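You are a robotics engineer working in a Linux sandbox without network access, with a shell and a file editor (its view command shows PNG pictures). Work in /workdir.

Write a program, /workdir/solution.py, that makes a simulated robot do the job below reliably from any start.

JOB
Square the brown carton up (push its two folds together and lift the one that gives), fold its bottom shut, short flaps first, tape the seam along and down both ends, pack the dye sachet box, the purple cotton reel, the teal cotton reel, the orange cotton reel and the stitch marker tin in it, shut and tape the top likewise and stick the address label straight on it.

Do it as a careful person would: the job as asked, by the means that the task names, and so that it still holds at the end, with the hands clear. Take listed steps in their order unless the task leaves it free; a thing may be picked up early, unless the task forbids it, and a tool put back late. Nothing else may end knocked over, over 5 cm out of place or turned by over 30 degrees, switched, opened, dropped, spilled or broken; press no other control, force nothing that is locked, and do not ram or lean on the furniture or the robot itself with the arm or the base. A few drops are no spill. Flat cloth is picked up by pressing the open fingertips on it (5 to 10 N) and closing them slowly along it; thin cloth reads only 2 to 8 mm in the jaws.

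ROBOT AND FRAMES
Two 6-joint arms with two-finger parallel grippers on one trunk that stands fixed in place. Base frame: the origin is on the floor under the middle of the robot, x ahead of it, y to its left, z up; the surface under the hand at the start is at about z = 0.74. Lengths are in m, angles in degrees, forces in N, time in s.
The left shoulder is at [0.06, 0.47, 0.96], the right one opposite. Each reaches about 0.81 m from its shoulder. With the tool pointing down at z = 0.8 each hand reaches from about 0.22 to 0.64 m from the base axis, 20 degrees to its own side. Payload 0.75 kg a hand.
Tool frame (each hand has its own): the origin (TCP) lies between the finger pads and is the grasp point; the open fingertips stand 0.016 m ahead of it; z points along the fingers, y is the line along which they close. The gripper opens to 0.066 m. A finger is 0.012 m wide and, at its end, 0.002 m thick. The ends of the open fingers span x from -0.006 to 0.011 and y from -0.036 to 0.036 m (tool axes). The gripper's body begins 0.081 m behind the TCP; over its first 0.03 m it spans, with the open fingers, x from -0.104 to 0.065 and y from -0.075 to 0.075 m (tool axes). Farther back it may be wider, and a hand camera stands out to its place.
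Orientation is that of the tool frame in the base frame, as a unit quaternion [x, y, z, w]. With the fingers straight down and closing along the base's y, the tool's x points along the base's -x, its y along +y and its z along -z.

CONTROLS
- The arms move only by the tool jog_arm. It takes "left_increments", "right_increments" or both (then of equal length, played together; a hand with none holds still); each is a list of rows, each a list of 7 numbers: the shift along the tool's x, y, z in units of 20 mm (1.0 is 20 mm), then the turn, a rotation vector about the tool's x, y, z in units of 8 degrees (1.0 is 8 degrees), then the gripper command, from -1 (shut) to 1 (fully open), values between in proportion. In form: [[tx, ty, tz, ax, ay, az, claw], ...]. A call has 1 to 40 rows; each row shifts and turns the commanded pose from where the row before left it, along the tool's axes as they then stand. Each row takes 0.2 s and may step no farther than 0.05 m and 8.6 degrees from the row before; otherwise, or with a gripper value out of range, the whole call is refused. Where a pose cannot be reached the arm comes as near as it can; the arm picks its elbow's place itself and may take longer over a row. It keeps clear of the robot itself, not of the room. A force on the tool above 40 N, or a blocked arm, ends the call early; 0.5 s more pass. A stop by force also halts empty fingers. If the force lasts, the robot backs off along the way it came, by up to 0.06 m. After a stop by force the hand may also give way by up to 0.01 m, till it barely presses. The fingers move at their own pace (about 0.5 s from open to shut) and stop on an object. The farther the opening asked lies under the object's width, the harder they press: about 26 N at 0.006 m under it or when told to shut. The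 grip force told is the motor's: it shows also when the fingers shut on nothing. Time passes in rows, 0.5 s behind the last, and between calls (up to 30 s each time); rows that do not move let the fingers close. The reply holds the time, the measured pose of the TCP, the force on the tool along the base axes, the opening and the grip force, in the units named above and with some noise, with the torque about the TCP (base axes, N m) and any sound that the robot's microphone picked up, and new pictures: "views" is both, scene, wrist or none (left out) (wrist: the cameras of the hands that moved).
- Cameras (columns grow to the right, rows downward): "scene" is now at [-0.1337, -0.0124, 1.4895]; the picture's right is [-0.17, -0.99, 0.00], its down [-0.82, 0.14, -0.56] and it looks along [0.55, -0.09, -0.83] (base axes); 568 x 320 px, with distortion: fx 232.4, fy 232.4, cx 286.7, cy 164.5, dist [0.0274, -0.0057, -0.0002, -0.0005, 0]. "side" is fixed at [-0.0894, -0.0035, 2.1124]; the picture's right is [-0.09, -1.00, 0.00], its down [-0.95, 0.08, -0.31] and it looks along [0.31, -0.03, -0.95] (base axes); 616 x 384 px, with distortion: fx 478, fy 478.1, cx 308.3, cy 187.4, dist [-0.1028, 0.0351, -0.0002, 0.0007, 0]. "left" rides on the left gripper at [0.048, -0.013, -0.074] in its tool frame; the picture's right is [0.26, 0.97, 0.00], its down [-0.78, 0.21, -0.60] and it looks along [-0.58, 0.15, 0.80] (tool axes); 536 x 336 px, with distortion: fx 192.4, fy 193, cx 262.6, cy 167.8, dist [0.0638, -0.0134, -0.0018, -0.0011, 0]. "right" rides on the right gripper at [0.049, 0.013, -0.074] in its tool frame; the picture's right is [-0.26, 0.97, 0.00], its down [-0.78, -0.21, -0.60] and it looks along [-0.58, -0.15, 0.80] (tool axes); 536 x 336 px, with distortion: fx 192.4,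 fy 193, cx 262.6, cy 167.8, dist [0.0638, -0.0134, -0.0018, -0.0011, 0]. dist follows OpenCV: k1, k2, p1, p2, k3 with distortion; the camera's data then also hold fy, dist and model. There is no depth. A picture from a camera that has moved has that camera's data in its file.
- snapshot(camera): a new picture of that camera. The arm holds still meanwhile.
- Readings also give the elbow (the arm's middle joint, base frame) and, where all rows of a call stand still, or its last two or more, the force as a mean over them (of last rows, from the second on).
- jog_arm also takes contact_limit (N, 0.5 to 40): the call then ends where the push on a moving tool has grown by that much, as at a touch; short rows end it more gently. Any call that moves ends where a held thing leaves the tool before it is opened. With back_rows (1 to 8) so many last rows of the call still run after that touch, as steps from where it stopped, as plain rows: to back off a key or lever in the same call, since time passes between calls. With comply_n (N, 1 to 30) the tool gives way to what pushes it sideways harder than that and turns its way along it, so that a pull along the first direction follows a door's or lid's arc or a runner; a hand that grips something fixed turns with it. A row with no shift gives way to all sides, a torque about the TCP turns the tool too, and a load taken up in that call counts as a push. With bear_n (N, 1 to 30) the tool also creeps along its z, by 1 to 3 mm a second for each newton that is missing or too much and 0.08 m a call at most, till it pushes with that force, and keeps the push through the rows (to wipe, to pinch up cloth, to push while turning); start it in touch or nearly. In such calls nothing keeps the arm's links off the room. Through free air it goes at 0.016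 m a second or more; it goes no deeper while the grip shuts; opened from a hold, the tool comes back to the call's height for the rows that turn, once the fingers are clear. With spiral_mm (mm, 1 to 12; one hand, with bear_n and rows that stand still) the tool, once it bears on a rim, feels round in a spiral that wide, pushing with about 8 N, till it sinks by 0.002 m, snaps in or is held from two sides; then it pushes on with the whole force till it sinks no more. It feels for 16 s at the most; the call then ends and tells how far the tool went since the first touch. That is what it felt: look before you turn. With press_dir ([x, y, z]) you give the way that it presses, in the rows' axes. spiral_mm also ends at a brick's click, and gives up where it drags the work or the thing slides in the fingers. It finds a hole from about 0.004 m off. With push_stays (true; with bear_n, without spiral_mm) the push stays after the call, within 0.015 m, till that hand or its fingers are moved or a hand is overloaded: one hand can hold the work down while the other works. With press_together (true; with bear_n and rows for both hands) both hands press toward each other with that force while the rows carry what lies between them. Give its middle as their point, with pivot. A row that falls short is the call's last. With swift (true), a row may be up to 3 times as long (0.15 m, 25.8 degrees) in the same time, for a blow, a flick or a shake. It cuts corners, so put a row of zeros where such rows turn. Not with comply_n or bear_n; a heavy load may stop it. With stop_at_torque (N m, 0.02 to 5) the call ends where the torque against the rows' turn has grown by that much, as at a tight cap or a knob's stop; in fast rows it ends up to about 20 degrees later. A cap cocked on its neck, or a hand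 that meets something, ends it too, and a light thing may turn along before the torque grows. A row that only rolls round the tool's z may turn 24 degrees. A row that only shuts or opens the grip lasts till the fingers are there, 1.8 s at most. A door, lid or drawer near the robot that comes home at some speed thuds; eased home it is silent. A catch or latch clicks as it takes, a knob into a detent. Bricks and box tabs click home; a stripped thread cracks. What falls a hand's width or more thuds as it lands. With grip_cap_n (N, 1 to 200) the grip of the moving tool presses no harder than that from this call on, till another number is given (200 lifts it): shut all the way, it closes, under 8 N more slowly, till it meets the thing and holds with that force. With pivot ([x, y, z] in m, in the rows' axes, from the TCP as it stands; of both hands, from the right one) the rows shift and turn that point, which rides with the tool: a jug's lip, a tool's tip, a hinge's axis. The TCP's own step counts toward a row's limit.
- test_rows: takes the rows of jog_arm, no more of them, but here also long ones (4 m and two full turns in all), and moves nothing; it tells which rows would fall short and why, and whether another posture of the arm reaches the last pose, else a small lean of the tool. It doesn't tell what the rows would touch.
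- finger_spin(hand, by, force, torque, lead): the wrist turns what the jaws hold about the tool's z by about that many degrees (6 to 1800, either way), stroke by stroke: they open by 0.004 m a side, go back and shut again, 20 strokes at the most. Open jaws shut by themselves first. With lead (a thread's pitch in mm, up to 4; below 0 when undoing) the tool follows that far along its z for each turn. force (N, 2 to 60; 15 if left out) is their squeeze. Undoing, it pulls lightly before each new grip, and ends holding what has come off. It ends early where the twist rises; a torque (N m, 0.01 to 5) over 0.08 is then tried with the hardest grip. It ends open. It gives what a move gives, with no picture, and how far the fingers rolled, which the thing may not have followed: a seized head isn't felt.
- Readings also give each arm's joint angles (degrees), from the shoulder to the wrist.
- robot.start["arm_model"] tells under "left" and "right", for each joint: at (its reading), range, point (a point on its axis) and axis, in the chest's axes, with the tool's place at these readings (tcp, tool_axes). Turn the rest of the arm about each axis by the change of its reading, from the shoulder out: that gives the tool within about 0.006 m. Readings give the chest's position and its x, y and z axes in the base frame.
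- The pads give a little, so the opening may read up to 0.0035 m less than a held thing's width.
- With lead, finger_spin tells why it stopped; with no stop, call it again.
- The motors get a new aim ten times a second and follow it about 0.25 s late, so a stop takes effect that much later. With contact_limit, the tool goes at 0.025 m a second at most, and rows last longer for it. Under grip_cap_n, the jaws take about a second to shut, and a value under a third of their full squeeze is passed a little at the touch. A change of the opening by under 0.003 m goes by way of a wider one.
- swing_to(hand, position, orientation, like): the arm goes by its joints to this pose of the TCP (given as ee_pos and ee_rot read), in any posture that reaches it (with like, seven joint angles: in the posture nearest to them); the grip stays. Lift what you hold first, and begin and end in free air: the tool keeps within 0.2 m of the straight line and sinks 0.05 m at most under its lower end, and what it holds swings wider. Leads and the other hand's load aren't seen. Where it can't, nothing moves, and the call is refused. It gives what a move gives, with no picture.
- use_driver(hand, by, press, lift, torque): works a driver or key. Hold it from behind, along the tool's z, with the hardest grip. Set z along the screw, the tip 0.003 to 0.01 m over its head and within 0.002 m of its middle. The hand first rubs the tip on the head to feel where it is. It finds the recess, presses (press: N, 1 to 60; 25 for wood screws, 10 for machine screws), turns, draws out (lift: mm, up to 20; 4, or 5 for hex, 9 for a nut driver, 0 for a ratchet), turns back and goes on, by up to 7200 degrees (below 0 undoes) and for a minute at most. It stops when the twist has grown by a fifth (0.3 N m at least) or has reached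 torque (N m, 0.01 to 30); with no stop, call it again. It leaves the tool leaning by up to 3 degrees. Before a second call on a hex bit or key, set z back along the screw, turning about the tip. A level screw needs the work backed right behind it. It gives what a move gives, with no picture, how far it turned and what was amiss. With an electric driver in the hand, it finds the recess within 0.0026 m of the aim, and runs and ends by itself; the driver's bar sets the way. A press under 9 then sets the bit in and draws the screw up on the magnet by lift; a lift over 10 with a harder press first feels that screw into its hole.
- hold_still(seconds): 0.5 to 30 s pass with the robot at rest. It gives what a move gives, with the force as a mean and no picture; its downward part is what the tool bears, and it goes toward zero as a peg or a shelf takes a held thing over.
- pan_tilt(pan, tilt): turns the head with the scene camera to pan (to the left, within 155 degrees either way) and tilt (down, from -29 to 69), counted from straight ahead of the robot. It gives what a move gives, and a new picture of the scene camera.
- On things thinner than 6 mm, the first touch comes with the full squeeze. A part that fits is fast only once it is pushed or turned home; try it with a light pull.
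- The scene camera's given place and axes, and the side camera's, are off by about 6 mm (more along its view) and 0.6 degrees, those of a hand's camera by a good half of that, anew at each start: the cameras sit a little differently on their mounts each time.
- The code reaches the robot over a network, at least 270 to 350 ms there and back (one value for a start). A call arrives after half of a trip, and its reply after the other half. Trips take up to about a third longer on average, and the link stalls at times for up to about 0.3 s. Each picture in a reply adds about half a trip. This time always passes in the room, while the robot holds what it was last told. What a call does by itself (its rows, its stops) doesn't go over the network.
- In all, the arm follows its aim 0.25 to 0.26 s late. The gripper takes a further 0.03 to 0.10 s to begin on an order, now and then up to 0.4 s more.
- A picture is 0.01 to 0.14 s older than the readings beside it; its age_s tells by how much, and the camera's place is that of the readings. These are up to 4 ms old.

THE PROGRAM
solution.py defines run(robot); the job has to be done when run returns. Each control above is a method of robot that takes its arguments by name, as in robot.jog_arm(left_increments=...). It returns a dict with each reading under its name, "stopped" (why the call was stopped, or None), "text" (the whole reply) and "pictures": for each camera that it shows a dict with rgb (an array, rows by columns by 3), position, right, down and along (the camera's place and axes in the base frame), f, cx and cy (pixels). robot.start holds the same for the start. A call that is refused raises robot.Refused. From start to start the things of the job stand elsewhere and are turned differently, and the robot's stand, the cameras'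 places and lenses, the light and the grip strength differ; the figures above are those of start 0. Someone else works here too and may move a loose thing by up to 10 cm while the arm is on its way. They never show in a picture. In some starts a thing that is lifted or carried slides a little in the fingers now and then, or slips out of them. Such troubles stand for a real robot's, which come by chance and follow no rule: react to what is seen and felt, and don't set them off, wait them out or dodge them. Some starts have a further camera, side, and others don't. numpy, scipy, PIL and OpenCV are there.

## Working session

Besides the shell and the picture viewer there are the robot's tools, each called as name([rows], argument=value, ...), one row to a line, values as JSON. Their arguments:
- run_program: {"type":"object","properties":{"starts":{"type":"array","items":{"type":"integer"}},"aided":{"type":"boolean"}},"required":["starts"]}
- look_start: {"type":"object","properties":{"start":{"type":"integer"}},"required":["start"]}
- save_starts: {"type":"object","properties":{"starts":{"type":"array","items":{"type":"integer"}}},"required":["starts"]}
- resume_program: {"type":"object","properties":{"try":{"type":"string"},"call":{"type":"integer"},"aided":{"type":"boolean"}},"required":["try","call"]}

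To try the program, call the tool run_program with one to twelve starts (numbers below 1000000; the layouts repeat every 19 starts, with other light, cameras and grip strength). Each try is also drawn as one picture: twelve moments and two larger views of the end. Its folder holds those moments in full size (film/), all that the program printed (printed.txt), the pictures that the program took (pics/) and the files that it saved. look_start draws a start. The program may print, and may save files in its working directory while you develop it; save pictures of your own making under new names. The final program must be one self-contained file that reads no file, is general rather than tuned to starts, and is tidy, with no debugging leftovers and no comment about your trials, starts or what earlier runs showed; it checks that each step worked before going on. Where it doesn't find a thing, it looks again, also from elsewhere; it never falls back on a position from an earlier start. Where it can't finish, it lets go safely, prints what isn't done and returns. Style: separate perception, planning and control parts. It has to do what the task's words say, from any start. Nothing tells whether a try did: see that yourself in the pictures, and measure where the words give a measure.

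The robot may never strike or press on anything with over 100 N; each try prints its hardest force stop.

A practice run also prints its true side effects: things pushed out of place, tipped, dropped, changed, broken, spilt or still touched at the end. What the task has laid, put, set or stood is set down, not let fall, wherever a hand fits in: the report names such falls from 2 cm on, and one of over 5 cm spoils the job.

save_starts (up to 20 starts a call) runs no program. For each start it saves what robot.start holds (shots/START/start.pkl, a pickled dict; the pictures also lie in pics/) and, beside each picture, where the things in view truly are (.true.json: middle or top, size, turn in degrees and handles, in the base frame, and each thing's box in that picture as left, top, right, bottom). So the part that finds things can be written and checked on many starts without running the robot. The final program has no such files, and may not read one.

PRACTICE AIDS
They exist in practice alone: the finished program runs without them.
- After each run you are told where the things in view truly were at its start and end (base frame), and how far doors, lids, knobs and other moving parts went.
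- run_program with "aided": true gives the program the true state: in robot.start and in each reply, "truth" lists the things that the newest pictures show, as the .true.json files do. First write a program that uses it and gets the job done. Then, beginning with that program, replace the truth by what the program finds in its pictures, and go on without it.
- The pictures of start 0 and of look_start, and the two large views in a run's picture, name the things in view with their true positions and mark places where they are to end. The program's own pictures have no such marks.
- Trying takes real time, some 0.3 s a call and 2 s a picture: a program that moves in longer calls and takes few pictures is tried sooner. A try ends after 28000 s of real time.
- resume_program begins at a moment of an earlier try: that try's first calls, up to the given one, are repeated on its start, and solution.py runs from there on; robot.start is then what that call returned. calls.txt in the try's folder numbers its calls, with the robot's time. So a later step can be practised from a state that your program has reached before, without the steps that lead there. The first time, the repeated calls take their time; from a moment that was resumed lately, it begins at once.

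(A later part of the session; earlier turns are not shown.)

View /workdir/view/a.png

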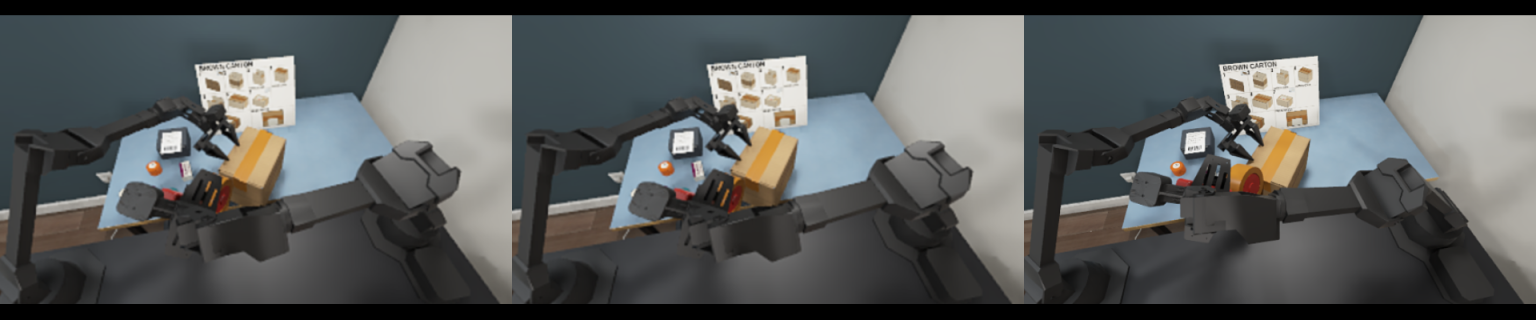

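```bash
cd /workdir; ls; ls dev dev/src tools; wc -l dev/src/*
```

```text
__pycache__
dev
pics
runs
shots
solution.py
start0
tools
view
dev:
base0.py
common.py
e1.py
e10.py
e11.py
e12.py
e13.py
e14.py
e15.py
e16.py
e17.py
e18.py
e19.py
e2.py
e20.py
e21.py
e22.py
e23.py
e24.py
e3.py
e4.py
e5.py
e6.py
e7.py
e8.py
e9.py
exp.py
geo.py
harness.py
layouts.pkl
src
tape.py
x1.py
x2.py

dev/src:
1_geometry.py
2_perception.py
3_planning.py
4_control.py
5_job.py

tools:
an1.py
an2.py
an3.py
an4.py
an5.py
an6.py
an7.py
an8.py
col.py
last.py
lay.py
lay2.py
lib.py
mk.py
mk.sh
mont.py
ortho.py
ov.py
t_cal.py
t_cal2.py
t_ch.py
t_find.py
t_loc.py
t_plate.py
tau.py
up.py
v.py
zoom.py
  326 dev/src/1_geometry.py
  405 dev/src/2_perception.py
  323 dev/src/3_planning.py
  186 dev/src/4_control.py
  141 dev/src/5_job.py
 1381 total
```

```bash
cd /workdir; cat dev/src/1_geometry.py
```

```text
"""Erect a flat carton, tape its bottom, pack it, tape its top and label it.

Lengths are in metres, angles in degrees and forces in newtons. A pose is a 4 x 4 matrix,
in the base frame unless its name says otherwise. The file has five parts: geometry,
perception, planning, control, and the steps of the job.
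"""
import itertools
from dataclasses import dataclass, field, replace
from functools import cached_property

import cv2
import numpy as np
from scipy.optimize import least_squares
from scipy.spatial.transform import Rotation


class Failure(Exception):
    """Something did not work out; the message says what."""


class Unreachable(Failure):
    """An arm cannot take a pose."""


class Stopped(Failure):
    """The robot ended a move early."""


# ======================================================================================
# Geometry
# ======================================================================================

X, Y, Z = np.eye(3)


def sin(degrees):
    return np.sin(np.radians(degrees))


def cos(degrees):
    return np.cos(np.radians(degrees))


def wrap(degrees, period=360):
    return (degrees + period / 2) % period - period / 2


def length(vector):
    return np.linalg.norm(vector, axis=-1)


def unit(vector):
    return np.asarray(vector, float) / length(vector)


def shift(x=0.0, y=0.0, z=0.0):
    pose = np.eye(4)
    pose[:3, 3] = x, y, z
    return pose


def spin(vector):
    """The turn by a rotation vector."""
    pose = np.eye(4)
    pose[:3, :3] = cv2.Rodrigues(np.radians(np.asarray(vector, float)))[0]
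    return pose


def turn(axis, degrees):
    return spin(unit(axis) * degrees)


def twist(pose):
    """The rotation vector of a pose."""
    return np.degrees(Rotation.from_matrix(pose[:3, :3]).as_rotvec())


def inverse(pose):
    result = np.eye(4)
    result[:3, :3] = pose[:3, :3].T
    result[:3, 3] = -pose[:3, :3].T @ pose[:3, 3]
    return result


def apply(pose, points):
    return np.asarray(points, float) @ pose[:3, :3].T + pose[:3, 3]


def origin(pose):
    return pose[:3, 3]


def heading(pose):
    """The direction of a pose's x axis, seen from above."""
    return np.degrees(np.arctan2(pose[1, 0], pose[0, 0]))


def placed(x, y, z, yaw=0.0):
    return shift(x, y, z) @ turn(Z, yaw)


def aimed(point, z_axis, x_towards):
    """The pose at a point with the given z axis, its x axis as near to x_towards as may be."""
    z_axis = unit(z_axis)
    x_axis = unit(x_towards - z_axis * (z_axis @ x_towards))
    pose = shift(*point)
    pose[:3, :3] = np.column_stack([x_axis, np.cross(z_axis, x_axis), z_axis])
    return pose


def blend(first, second, share):
    pose = first @ spin(share * twist(inverse(first) @ second))
    pose[:3, 3] = origin(first) + share * (origin(second) - origin(first))
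    return pose


def apart(first, second):
    """Distance and angle between two poses."""
    return length(origin(second) - origin(first)), length(twist(inverse(first) @ second))


def grid(*axes):
    return np.array(list(itertools.product(*axes)), float)


# ---- The robot -----------------------------------------------------------------------

SIDES = ("left", "right")
OUTWARD = {"left": 1.0, "right": -1.0}
SHOULDER = {side: np.array([0.06, 0.47 * OUTWARD[side], 0.96]) for side in SIDES}
UPPER_ARM, FOREARM, WRIST_TO_TCP = np.hypot(0.3, 0.06), 0.3, 0.2
ELBOW_KINK = np.degrees(np.arctan2(0.06, 0.3))
JOINT_RANGE = np.array([[-170, -100, 28, -170, 8, -171], [170, 66, 174, 170, 122, 171]], float)
FLANGE_TO_TOOL = aimed((WRIST_TO_TCP, 0, 0), X, -Z)
FULL_OPENING = 0.066
FINGERTIP = 0.016
FINGER_WIDTH = 0.012
CAMERA_PLACE = {side: np.array([0.0485, -0.013 * OUTWARD[side], -0.074]) for side in SIDES}
CAMERA_AXIS = {side: unit([-0.58, 0.15 * OUTWARD[side], 0.8]) for side in SIDES}


def chain(side, joints):
    """The TCP's pose, the six joint axes and a point on each of them."""
    sense = -OUTWARD[side]
    base = shift(*SHOULDER[side]) @ spin(Z * sense * joints[0])
    elbow = origin(base @ spin(Y * (joints[1] + ELBOW_KINK)) @ shift(z=UPPER_ARM))
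    forearm = base @ spin(Y * (joints[1] + joints[2] - 90))
    forearm[:3, 3] = wrist = elbow + FOREARM * forearm[:3, 0]
    rolled = forearm @ spin(X * sense * joints[3])
    bent = rolled @ spin(Y * joints[4])
    axes = [sense * Z, base[:3, 1], base[:3, 1], sense * forearm[:3, 0], rolled[:3, 1], sense * bent[:3, 0]]
    points = [SHOULDER[side], SHOULDER[side], elbow, wrist, wrist, wrist]
    return bent @ spin(X * sense * joints[5]) @ FLANGE_TO_TOOL, np.array(axes), np.array(points)


def tool_pose(side, joints):
    return chain(side, joints)[0]


def joints_for(side, pose):
    """The joint angles for a TCP pose, elbow up and wrist bent down, regardless of their range."""
    sense = -OUTWARD[side]
    wrist = origin(pose) - WRIST_TO_TCP * pose[:3, 2] - SHOULDER[side]
    span = min(length(wrist), UPPER_ARM + FOREARM - 1e-6)
    at_shoulder = np.arccos(np.clip((UPPER_ARM**2 + span**2 - FOREARM**2) / (2 * UPPER_ARM * span), -1, 1))
    at_elbow = np.arccos((UPPER_ARM**2 + FOREARM**2 - span**2) / (2 * UPPER_ARM * FOREARM))
    bearing = np.degrees(np.arctan2(wrist[1], wrist[0]))
    lift = np.degrees(np.arctan2(length(wrist[:2]), wrist[2]) - at_shoulder) - ELBOW_KINK
    elbow = 180 - np.degrees(at_elbow) + ELBOW_KINK
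    rest = (spin(Z * bearing) @ spin(Y * (lift + elbow - 90))).T[:3, :3] @ pose[:3, :3] @ FLANGE_TO_TOOL[:3, :3].T
    roll, bend, last = np.degrees([np.arctan2(rest[1, 0], -rest[2, 0]), np.arccos(np.clip(rest[0, 0], -1, 1)),
                                   np.arctan2(rest[0, 1], rest[0, 2])])
    return np.array([sense * bearing, lift, elbow, sense * roll, bend, sense * last])


def joint_margin(joints):
    """Degrees left to the nearest end of a joint's range; negative beyond it."""
    return min(np.min(joints - JOINT_RANGE[0]), np.min(JOINT_RANGE[1] - joints))


def hand_points(opening=FULL_OPENING):
    """Points on the outside of a gripper, in its tool frame."""
    half = opening / 2
    return np.vstack([
        grid((-0.006, 0.006), (-half - 0.003, half + 0.003), (FINGERTIP,)),
        grid((-0.016, 0.018), (-half - 0.017, half + 0.017), (-0.017,)),
        grid((-0.028, 0.028), (-half - 0.035, half + 0.035), (-0.05,)),
        grid((-0.018, 0.018), (-0.075, 0.075), (-0.081, -0.1)),
        grid((-0.03, 0.03), (-0.035, 0.035), (-0.081, -0.14, -0.2)),
        grid((-0.104, -0.065), (-0.022, 0.022), (-0.1, -0.145)),
        grid((0.065,), (-0.02, 0.02), (-0.074, -0.095)),
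    ])


def fingertips(point, pointing, x_towards):
    """The TCP pose that has the middle between the fingertips at a point."""
    return aimed(point, pointing, x_towards) @ shift(z=-FINGERTIP)


# ---- The things of the job -----------------------------------------------------------

TABLE = 0.74

CARD = 0.003
HALF_LENGTH, HALF_WIDTH = 0.113, 0.078
WALL, FLAP = 0.101, 0.076
FLAT_SKEW = 2.0

REEL, TIN = (0.049, 0.049, 0.042), (0.049, 0.049, 0.026)
ITEMS = {"dye sachet box": (0.075, 0.04, 0.03), "purple cotton reel": REEL, "teal cotton reel": REEL,
         "orange cotton reel": REEL, "stitch marker tin": TIN}

LABEL_HEIGHT, LABEL_LENGTH, LABEL_WIDTH = 0.815, 0.114, 0.076

# The tape gun's frame: x along the handle towards the roller, z along the roll's axle.
GUN_SIZE = (0.31, 0.125, 0.058)
GUN_HUB, GUN_HANDLE, GUN_ROLLER = np.array([[0.04, 0.007, 0], [-0.093, -0.017, 0], [0.139, -0.048, 0]])
ROLL_RADIUS, ROLLER_RADIUS = 0.055, 0.015


@dataclass(frozen=True)
class Box:
    """A block, by the pose of its middle and its half sizes."""
    pose: np.ndarray
    half: np.ndarray

    def corners(self):
        return apply(self.pose, grid((-1, 1), (-1, 1), (-1, 1)) * self.half)

    def distance(self, points):
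        """How far points are from the block; negative inside it."""
        beyond = np.abs(apply(inverse(self.pose), points)) - self.half
        return length(np.maximum(beyond, 0)) + np.minimum(beyond.max(axis=-1), 0)

    def hit(self, eye, points):
        """Which of the rays from eye through the points meet the block."""
        local = inverse(self.pose)
        start = apply(local, eye)
        rays = apply(local, points) - start + 1e-12
        near, far = (-self.half - start) / rays, (self.half - start) / rays
        return np.minimum(near, far).max(axis=-1) < np.maximum(near, far).min(axis=-1)


def block(pose, size):
    """A block of the given size that stands on a pose."""
    return Box(pose @ shift(z=size[2] / 2), np.array(size) / 2)


def grown(box, margin):
    return replace(box, half=box.half + margin)


BASE_PLATE = block(shift(0, 0, 0.755), (0.354, 1.4, 0.078))


def bulk(name, place):
    """The room that a thing takes at its place on the table."""
    if name == "leaflet":
        return block(place @ turn(Y, 20) @ shift(0.1), (0.2, 0.42, 0.285))
    if name == "address label":
        return block(place @ shift(0.014), (0.145, 0.12, LABEL_HEIGHT - TABLE))
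    return block(place, ITEMS.get(name, GUN_SIZE))


@dataclass(frozen=True)
class Carton:
    """The carton as a tube of four walls with a flap at both ends of each.

    Its frame has x along the long walls and z through the tube. Skew is the angle between
    a long and a short wall. The flaps of the upper (+z) and lower end are listed for the
    walls at -y, +x, +y, -x, by how far they are folded in.
    """
    pose: np.ndarray
    skew: float = 90.0
    upper: tuple = (0.0, 0.0, 0.0, 0.0)
    lower: tuple = (0.0, 0.0, 0.0, 0.0)

    @property
    def rim(self):
        """The frame in the middle of the upper end, level with the outside of its shut flaps."""
        return self.pose @ shift(z=WALL / 2 + CARD / 2)

    def folds(self):
        """The four folds between the walls, at mid-height and on the inside, in the carton's frame."""
        long, short = (HALF_LENGTH - CARD) * X, (HALF_WIDTH - CARD) * (cos(self.skew) * X + sin(self.skew) * Y)
        return np.array([-long - short, long - short, long + short, -long + short])

    def panels(self):
        folds, boxes = self.folds(), []
        for index, (start, end) in enumerate(zip(folds, np.roll(folds, -1, axis=0))):
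            span = length(end - start)
            wall = self.pose @ aimed((start + end) / 2, Z, end - start) @ shift(y=-CARD / 2)
            boxes.append(Box(wall, np.array([span, CARD, WALL]) / 2))
            hinge = WALL / 2 - CARD * (index % 2)
            for way, angle in ((1, self.upper[index]), (-1, self.lower[index])):
                flap = wall @ shift(z=way * hinge) @ turn(X, -way * angle) @ shift(z=way * FLAP / 2)
                boxes.append(Box(flap, np.array([span - 2 * CARD, CARD, FLAP]) / 2))
        return boxes

    def corners(self):
        return np.vstack([panel.corners() for panel in self.panels()])

    def bulk(self):
        corners = apply(inverse(self.pose), self.corners())
        low, high = corners.min(axis=0), corners.max(axis=0)
        return Box(self.pose @ shift(*(low + high) / 2), (high - low) / 2)

    def resting(self):
        """Raised or lowered so that it touches the table."""
        return replace(self, pose=shift(z=TABLE - self.corners()[:, 2].min()) @ self.pose)

    def bed(self):
        """For the lying tube, the level frame on the table under the middle of its lowest wall."""
        return placed(*apply(self.pose, self.folds()[:2].mean(axis=0))[:2], TABLE, heading(self.pose))


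SHUT = (90.0,) * 4


def lying_carton(bed, skew=FLAT_SKEW):
    across = HALF_WIDTH - CARD
    return Carton(bed @ shift(across * cos(skew), 0, CARD + across * sin(skew)) @ turn(X, 90), skew)


def standing_carton(place, lower=(0.0,) * 4):
    return Carton(place, lower=lower).resting()
```

```bash
cd /workdir; cat dev/src/2_perception.py
```

```text
# ======================================================================================
# Perception
# ======================================================================================

TABLE_COLOUR = np.array([0.8, 0.92, 1.0])
WORKTOP = grid(np.arange(0.24, 0.5, 0.01), np.arange(-0.5, 0.3, 0.01), (TABLE,))


def ramp(value, low, high):
    """0 at low and 1 at high, linear between them."""
    return np.clip((value - low) / (high - low), 0, 1).astype(np.float32)


class Shot:
    """One picture with its camera. Until calibrated, the camera is where the robot says."""

    def __init__(self, name, picture, joints=None):
        self.name, self.joints, self.rgb = name, joints, picture["rgb"]
        self.pose = aimed(picture["position"], picture["along"], np.array(picture["right"]))
        self.mount = self.pose if joints is None else inverse(tool_pose(name, joints)) @ self.pose
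        self.focal = np.array([picture["f"], picture.get("fy", picture["f"])])
        self.centre = np.array([picture["cx"], picture["cy"]])
        self.distortion = picture.get("dist", (0.0,) * 5)
        self.gains = np.ones(3)

    @property
    def eye(self):
        return origin(self.pose)

    def locate(self, offsets, mount_error):
        """Moves the camera to where the arm's joint offsets and the error of its mount put it."""
        carrier = np.eye(4) if self.joints is None else tool_pose(self.name, self.joints + offsets)
        self.pose = carrier @ self.mount @ shift(*mount_error[:3]) @ spin(mount_error[3:])

    def project(self, points):
        local = (points - self.eye) @ self.pose[:3, :3]
        x, y = np.moveaxis(local[..., :2] / np.maximum(local[..., 2:], 1e-3), -1, 0)
        k1, k2, p1, p2, k3 = self.distortion
        r2 = np.minimum(x * x + y * y, 3.5)
        radial = 1 + r2 * (k1 + r2 * (k2 + r2 * k3))
        bent = [x * radial + 2 * p1 * x * y + p2 * (r2 + 2 * x * x), y * radial + p1 * (r2 + 2 * y * y) + 2 * p2 * x * y]
        return np.stack(bent, axis=-1) * self.focal + self.centre

    def shows(self, points):
        pixels = self.project(points)
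        inside = np.all((pixels >= 1) & (pixels <= np.array(self.rgb.shape[1::-1]) - 2), axis=-1)
        return inside & ((points - self.eye) @ self.pose[:3, 2] > 0.02)

    def read(self, channel, pixels):
        """A channel's values at the given pixels, of any array shape."""
        table = np.float32(pixels).reshape(-1, pixels.shape[-2], 2)
        values = cv2.remap(channel, table, None, cv2.INTER_LINEAR, borderMode=cv2.BORDER_REPLICATE)
        return values.reshape(pixels.shape[:-1] + channel.shape[2:])

    def at(self, channel, points):
        """A channel's values at points in space; 0 where they are out of the picture."""
        return self.read(channel, self.project(points)) * self.shows(points)

    def table_colour(self):
        """The colour that the bare table has in this picture."""
        colours = self.read(np.float32(self.rgb), self.project(WORKTOP[self.shows(WORKTOP)]))
        total = colours.sum(axis=1)
        pale = (total > 0.7 * np.percentile(total, 80)) & (colours[:, 0] - colours[:, 2] < 0.07 * total)
        return np.median(colours[pale], axis=0)

    @cached_property
    def colour(self):
        """The picture, smoothed and balanced so that the table has its true colour."""
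        return cv2.GaussianBlur(np.float32(self.rgb * self.gains), (0, 0), 0.7)

    @cached_property
    def light(self):
        return self.colour.mean(axis=2)

    @cached_property
    def warmth(self):
        """About 0.2 on card, 0 on white and grey, and -0.07 on the table."""
        return (self.colour[..., 0] - self.colour[..., 2]) / (3 * self.light + 0.15)

    @cached_property
    def card(self):
        """1 on card, -1 on other light things, 0 on dark ones, which may hide card."""
        return ramp(self.warmth, 0.06, 0.12) * ramp(self.light, 0.1, 0.2) \
            - ramp(self.warmth, 0.08, 0.02) * ramp(self.light, 0.45, 0.6)

    @cached_property
    def hues(self):
        """For each colour that the things have, how much a pixel is of it, from 0 to 1."""
        red, green, blue = np.moveaxis(self.colour / (3 * self.light[..., None] + 0.15), -1, 0)
        lit = ramp(self.light, 0.35, 0.5)
        hues = {"purple": ramp(np.minimum(red, blue) - green, 0.02, 0.08),
                "teal": ramp(np.minimum(green, blue) - red, 0.09, 0.17) * ramp(self.light, 0.2, 0.3),
                "orange": ramp(red - blue, 0.18, 0.3) * ramp(green - blue, 0.05, 0.1),
                "red": ramp(red - green, 0.12, 0.22) * ramp(np.abs(green - blue), 0.09, 0.05),
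                "bright": ramp(self.light, 0.5, 0.9)}
        plain = 1 - np.maximum.reduce([hues[name] for name in ("purple", "teal", "orange", "red")])
        paleness = ramp(self.warmth, -0.062, -0.035)
        hues["white"] = paleness * ramp(self.warmth, 0.1, 0.06) * plain * ramp(self.light, 0.45, 0.65)
        hues["table"] = (1 - paleness) * plain * lit
        return hues


# ---- Finding a shape in views from above ---------------------------------------------

class Chart:
    """A square grid of cells on a level plane, onto which pictures and shapes are drawn."""

    def __init__(self, centre, half, cell):
        self.centre, self.cell, self.middle = np.array(centre, float), cell, int(round(half / cell))
        steps = np.arange(-self.middle, self.middle + 1) * cell
        self.points = self.centre + np.stack([*np.meshgrid(steps, steps), np.zeros((len(steps),) * 2)], axis=-1)

    def shadow(self, boxes, eye):
        """The cells that blocks cover as seen from eye."""
        mask = np.zeros(self.points.shape[:2], np.uint8)
        for box in boxes:
            rays = box.corners() - eye
            spots = eye + rays * ((self.centre[2] - eye[2]) / np.minimum(rays[:, 2], -0.02))[:, None]
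            cells = ((spots - self.centre)[:, :2] / self.cell + self.middle) * 16
            cv2.fillConvexPoly(mask, cv2.convexHull(np.int32(np.round(cells))), 1, shift=4)
        return np.float32(mask)


def correlate(values, template):
    return cv2.filter2D(values, -1, template, borderType=cv2.BORDER_CONSTANT)


@dataclass(frozen=True)
class Patch:
    """A level part of a pattern, and how much each hue seen there speaks for the thing.

    It is the band from inner to outer round a rectangle, which may be as small as a point.
    """
    height: float
    hues: dict
    outer: float
    inner: float = -1.0
    half: tuple = (0.0, 0.0)
    centre: tuple = (0.0, 0.0)

    def stencil(self, chart, yaw):
        beyond = np.abs(apply(turn(Z, -yaw), chart.points)[..., :2] - self.centre) - self.half
        distance = length(np.maximum(beyond, 0)) + np.minimum(beyond.max(axis=-1), 0)
        cover = ramp(np.minimum(self.outer - distance, distance - self.inner), -chart.cell / 2, chart.cell / 2)
        return cover / cover.sum()

    def size(self):
        return length(self.centre) + length(self.half) + self.outer


def solid_pattern(height, hues, radius=0.0, half=(0.0, 0.0)):
    """A thing of the given hues that stands by itself on the table."""
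    inside = {**{hue: 0.3 for hue in hues}, "table": -0.3}
    around = {**{hue: -0.2 for hue in hues}, "table": 0.2}
    return [patch for level in (TABLE, TABLE + height)
            for patch in (Patch(level, inside, radius, half=half), Patch(level, around, radius + 0.012, radius, half))]


def reel_pattern(hue):
    top, radius = TABLE + REEL[2], REEL[0] / 2
    return [Patch(top, {hue: 0.5, "white": -0.2, "table": -0.5}, radius, 0.016), Patch(top, {hue: -0.3, "white": 0.2}, 0.015),
            Patch(TABLE + REEL[2] / 2, {hue: 0.3, "table": -0.3}, radius),
            Patch(TABLE + REEL[2] / 2, {hue: -0.3, "table": 0.2}, radius + 0.025, radius + 0.01)]


def dye_box_pattern():
    long, short, height = ITEMS["dye sachet box"]
    half = (long / 2, short / 2)
    return solid_pattern(height, ("white", "purple"), half=half) + [Patch(TABLE + height, {"purple": 0.5}, 0, half=half)]


LABEL_HALF = (LABEL_LENGTH / 2, LABEL_WIDTH / 2)
PATTERNS = {
    "purple cotton reel": reel_pattern("purple"),
    "teal cotton reel": reel_pattern("teal"),
    "orange cotton reel": reel_pattern("orange"),
    "dye sachet box": dye_box_pattern(),
    "stitch marker tin": solid_pattern(TIN[2], ("white",), radius=TIN[0] / 2),
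    "address label": [Patch(LABEL_HEIGHT, {"white": 0.4, "table": -0.4}, 0, half=LABEL_HALF),
                      Patch(LABEL_HEIGHT, {"bright": 0.6}, 0, -0.007, LABEL_HALF),
                      Patch(LABEL_HEIGHT, {"bright": -0.6, "white": -0.1}, 0.01, 0, LABEL_HALF)],
    "tape gun": [Patch(TABLE + 0.055, {"red": 0.4, "orange": -0.3, "table": -0.3}, 0.038, centre=GUN_HUB[:2]),
                 Patch(TABLE + 0.055, {"orange": 0.3, "red": -0.3, "table": -0.3}, ROLL_RADIUS, 0.039, centre=GUN_HUB[:2]),
                 Patch(TABLE + 0.03, {"red": 0.4, "table": -0.4}, 0, half=(0.06, 0.0115), centre=GUN_HANDLE[:2]),
                 Patch(TABLE + 0.03, {"red": -0.3}, 0.02, 0, (0.06, 0.0115), GUN_HANDLE[:2])],
    "leaflet": [Patch(TABLE, {"white": 0.6, "table": -0.6}, 0, half=(0.01, 0.21), centre=(0.01, 0)),
                Patch(TABLE, {"white": -0.6, "table": 0.4}, 0, half=(0.01, 0.21), centre=(-0.01, 0)),
                Patch(TABLE, {"white": -0.2}, 0, half=(0.01, 0.02), centre=(0.01, 0.235)),
                Patch(TABLE, {"white": -0.2}, 0, half=(0.01, 0.02), centre=(0.01, -0.235))],
}
TURNS = {"dye sachet box": range(-90, 90, 10), "address label": range(-42, 43, 6), "tape gun": range(-60, 61, 5),
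         "leaflet": range(-30, 31, 3)}


def match(shots, pattern, centre, radius, yaws, cell, avoid=()):
    """The pose on the table where a pattern fits the pictures best, and its best score in any one of them."""
    size = max(patch.size() for patch in pattern)
    chart, stencil = Chart((*centre[:2], TABLE), radius + size, cell), Chart((0, 0, 0), size + cell, cell)
    allowed = length(chart.points - chart.centre) <= radius
    for box in avoid:
        allowed &= box.distance(chart.points + 0.01 * Z) > 0
    steepness = [ramp((shot.eye[2] - TABLE) / length(chart.points - shot.eye), 0.5, 0.65) for shot in shots]
    views = []
    for patch in pattern:
        level = chart.points + (patch.height - TABLE) * Z
        views.append([shot.at(sum(weight * shot.hues[hue] for hue, weight in patch.hues.items()), level) * steep
                      for shot, steep in zip(shots, steepness)])
    best = (-np.inf, None, None)
    for yaw in yaws:
        score = sum(correlate(np.float32(sum(seen)), patch.stencil(stencil, yaw)) for patch, seen in zip(pattern, views))
        index = np.unravel_index(np.argmax(np.where(allowed, score, -np.inf)), allowed.shape)
        best = max(best, (score[index], index, yaw), key=lambda entry: entry[0])
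    _, index, yaw = best
    singly = sum(np.array([correlate(np.float32(view), patch.stencil(stencil, yaw))[index] for view in seen])
                 for patch, seen in zip(pattern, views))
    return placed(*chart.points[index], yaw), singly.max()


def find(shots, name, centre, radius, avoid=()):
    """Where the named thing stands within radius of centre and outside the avoided blocks, or None."""
    yaws = TURNS.get(name, (0,))
    pose, _ = match(shots, PATTERNS[name], centre, radius, yaws, 0.004, avoid)
    yaws = heading(pose) + np.linspace(-0.75, 0.75, 7) * (yaws[1] - yaws[0]) if name in TURNS else yaws
    pose, score = match(shots, PATTERNS[name], origin(pose), 0.008, yaws, 0.001 if name != "leaflet" else 0.003)
    return pose if score > 0.35 else None


def search_carton(shots, carton, radius, turns):
    """The carton shifted by up to radius and turned by one of the turns to where most card shows."""
    centre = origin(carton.pose)
    chart, stencil = Chart(centre, 0.3 + radius, 0.005), Chart(centre, 0.3, 0.005)
    views = [shot.at(shot.card, chart.points) for shot in shots]
    within = length(chart.points - centre) <= radius
    best = (-np.inf, carton)
    for angle in turns:
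        turned = replace(carton, pose=placed(*centre, angle) @ shift(*-centre) @ carton.pose)
        panels, score = turned.panels(), 0
        for shot, view in zip(shots, views):
            inside = stencil.shadow(panels, shot.eye)
            border = cv2.dilate(inside, np.ones((9, 9))) - inside
            score = score + correlate(view, (inside - border) / max(inside.sum(), 1))
        cell = np.unravel_index(np.argmax(np.where(within, score, -np.inf)), within.shape)
        if score[cell] > best[0]:
            best = (score[cell], replace(turned, pose=shift(*chart.points[cell] - centre) @ turned.pose))
    return best[1]


# ---- Fitting a model of blocks to the outline of the card ----------------------------

def edge_points(boxes, spacing=0.008):
    """Points along the long edges of blocks: the block's index, the point in its frame, the edge's axis."""
    index, local, axis = [], [], []
    for number, box in enumerate(boxes):
        for along in np.flatnonzero(box.half > spacing):
            shares = [(-1, 1)] * 3
            shares[along] = np.linspace(-0.9, 0.9, int(2 * box.half[along] / spacing))
            points = grid(*shares) * box.half
            index += [number] * len(points)
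            axis += [along] * len(points)
            local.append(points)
    return np.array(index), np.vstack(local), np.array(axis)


def place_points(boxes, index, local):
    poses = np.array([box.pose for box in boxes])[index]
    return np.einsum("nij,nj->ni", poses[:, :3, :3], local) + poses[:, :3, 3]


@dataclass
class Outline:
    """Points of a model's outline in a picture, and where along its normals the card was seen to end."""
    index: np.ndarray
    local: np.ndarray
    normal: np.ndarray
    seen: np.ndarray

    def misfit(self, shot, boxes):
        """In pixels."""
        return np.sum((shot.project(place_points(boxes, self.index, self.local)) - self.seen) * self.normal, axis=1)


def trace_outline(shot, boxes, reach):
    """Looks for the end of the card within reach pixels of the model's outline."""
    index, local, axis = edge_points(boxes)
    points = place_points(boxes, index, local)
    poses = np.array([box.pose for box in boxes])[index]
    outward = np.cross(points - shot.eye, poses[np.arange(len(axis)), :3, axis])
    outward *= (np.sign(np.sum(outward * (points - poses[:, :3, 3]), axis=1)) / (length(outward) + 1e-9))[:, None]
    pixel = length(points - shot.eye)[:, None] / shot.focal[0]
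    keep = shot.shows(points)
    for probe, box in itertools.product((points + 0.0002 * outward, points + 4 * pixel * outward), boxes):
        keep &= ~box.hit(shot.eye, probe)
    if not keep.any():
        return Outline(index[keep], local[keep], np.zeros((0, 2)), np.zeros((0, 2)))
    start = shot.project(points[keep])
    tangent = shot.project(points[keep] + 1e-3 * poses[np.arange(len(axis)), :3, axis][keep]) - start
    normal = tangent[:, ::-1] * (-1, 1) / (length(tangent)[:, None] + 1e-9)
    normal *= np.sign(np.sum((shot.project((points + 1e-3 * outward)[keep]) - start) * normal, axis=1))[:, None]
    steps = np.arange(-reach - 3, reach + 4)
    lines = start[:, None] + steps[:, None] * normal[:, None]
    warmth, card = shot.read(shot.warmth, lines), shot.read(shot.card, lines)
    slope = warmth[:, 2:-4] - warmth[:, 4:-2]
    merit = slope * (card[:, :-6] > 0.5) * (card[:, 6:] < -0.5) * (1 - 0.5 * np.abs(steps[3:-3]) / reach)
    row, best = np.arange(len(start)), np.clip(merit.argmax(axis=1), 1, 2 * reach - 1)
    before, peak, after = (slope[row, best + step] for step in (-1, 0, 1))
    fine = np.clip(0.5 * (before - after) / np.minimum(before - 2 * peak + after, -1e-6), -0.5, 0.5)
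    found = merit[row, best] > 0.02
    seen = start + (best - reach + fine)[:, None] * normal
    return Outline(index[keep][found], local[keep][found], normal[found], seen[found])


def fit_outline(shots, build, spread, reaches, noise=3.0):
    """The parameters that bring a model's outline onto the card's in all pictures.

    build(parameters) returns the model's blocks and may move the cameras. The parameters
    start at 0 and are expected to be within spread. Returns them, and for each picture
    the misfits of its outline points.
    """
    x = np.zeros(len(spread))
    for reach in reaches:
        boxes = build(x * spread)
        outlines = [trace_outline(shot, boxes, reach) for shot in shots]

        def misfits(values):
            model = build(values * spread)
            return [outline.misfit(shot, model) for shot, outline in zip(shots, outlines)]

        first = np.concatenate(misfits(x))
        slopes = np.column_stack([np.concatenate(misfits(x + 0.01 * axis)) - first for axis in np.eye(len(x))]) / 0.01
        step = np.zeros(len(x))
        for scale in np.geomspace(reach, max(0.7, reach / 6), 6):
            weighted = slopes.T / (noise**2 * (1 + ((first + slopes @ step) / scale)**2))
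            step = -np.linalg.solve(weighted @ slopes + np.eye(len(x)), weighted @ first + x)
        x += step
    return x * spread, misfits(x)


def confirmed(shots, carton, misfits):
    """Whether the pictures show card all over the carton's model, and its end at the model's outline."""
    chart = Chart(origin(carton.pose), 0.3, 0.003)
    inside = [cv2.erode(chart.shadow(carton.panels(), shot.eye), np.ones((3, 3))) > 0 for shot in shots]
    card = np.concatenate([shot.at(shot.card, chart.points)[cells] for shot, cells in zip(shots, inside)])
    close = np.abs(np.concatenate(misfits)) < 2
    say("      confirm", np.sum(card < -0.5) / np.sum(card > 0.5), close.sum(), close.mean())  #DEV
    return np.sum(card < -0.5) < 0.06 * np.sum(card > 0.5) and close.sum() > max(60, 0.75 * len(close))


def nudged(carton, x, y, yaw):
    """The carton shifted on the table and turned about its middle."""
    centre = origin(carton.pose)
    return replace(carton, pose=placed(*centre + (x, y, 0), yaw) @ shift(*-centre) @ carton.pose)


def locate_carton(shots, expected, flaps):
    """The carton as the pictures show it, or None; its upper flaps may be off by about flaps degrees."""
    spread = np.array([0.015, 0.015, 5, 6] + [flaps] * 4)

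    def varied(start, values):
        moved = nudged(start, *values[:3])
        return replace(moved, skew=start.skew + values[3], upper=tuple(start.upper + values[4:])).resting()

    for radius, turns in ((0.02, range(-8, 9, 4)), (0.16, range(-40, 41, 5))):
        start = search_carton(shots, expected, radius, turns)
        values, misfits = fit_outline(shots, lambda values: varied(start, values).panels(), spread, (16, 10, 6, 3))
        carton = varied(start, values)
        if confirmed(shots, carton, misfits):
            return carton
    return None


# ---- Calibration ---------------------------------------------------------------------

@dataclass
class Calibration:
    """How the arms' joints and the cameras differ from what the robot tells, and the cameras' colour gains."""
    offsets: dict = field(default_factory=lambda: {name: np.zeros(6) for name in SIDES + ("scene",)})
    mounts: dict = field(default_factory=lambda: {name: np.zeros(6) for name in SIDES + ("scene",)})
    gains: dict = field(default_factory=dict)

    def balance(self, shots):
        """Sets the gains of the shots' cameras from the colour of the table."""
        for name in {shot.name for shot in shots}:
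            self.gains[name] = TABLE_COLOUR / np.median([shot.table_colour() for shot in shots if shot.name == name], axis=0)

    def correct(self, shot):
        shot.locate(self.offsets[shot.name], self.mounts[shot.name])
        shot.gains = self.gains.get(shot.name, shot.gains)
        return shot

    def solve(self, shots, flat):
        """Fits offsets and mounts to the flat carton's outline; returns that carton and the misfits."""
        joint, mount = [0.8] * 3 + [2.5] * 3, [0.003] * 3 + [0.35] * 3
        spread = np.array([0.02, 0.02, 3] + 2 * (joint + mount) + [0.006] * 3 + [0.6] * 3)

        def build(values):
            self.offsets["left"], self.mounts["left"], self.offsets["right"], self.mounts["right"], \
                self.mounts["scene"] = values[3:].reshape(5, 6)
            for shot in shots:
                self.correct(shot)
            return nudged(flat, *values[:3]).panels()

        values, misfits = fit_outline(shots, build, spread, (40, 24, 12, 6, 3))
        return nudged(flat, *values[:3]), misfits
```

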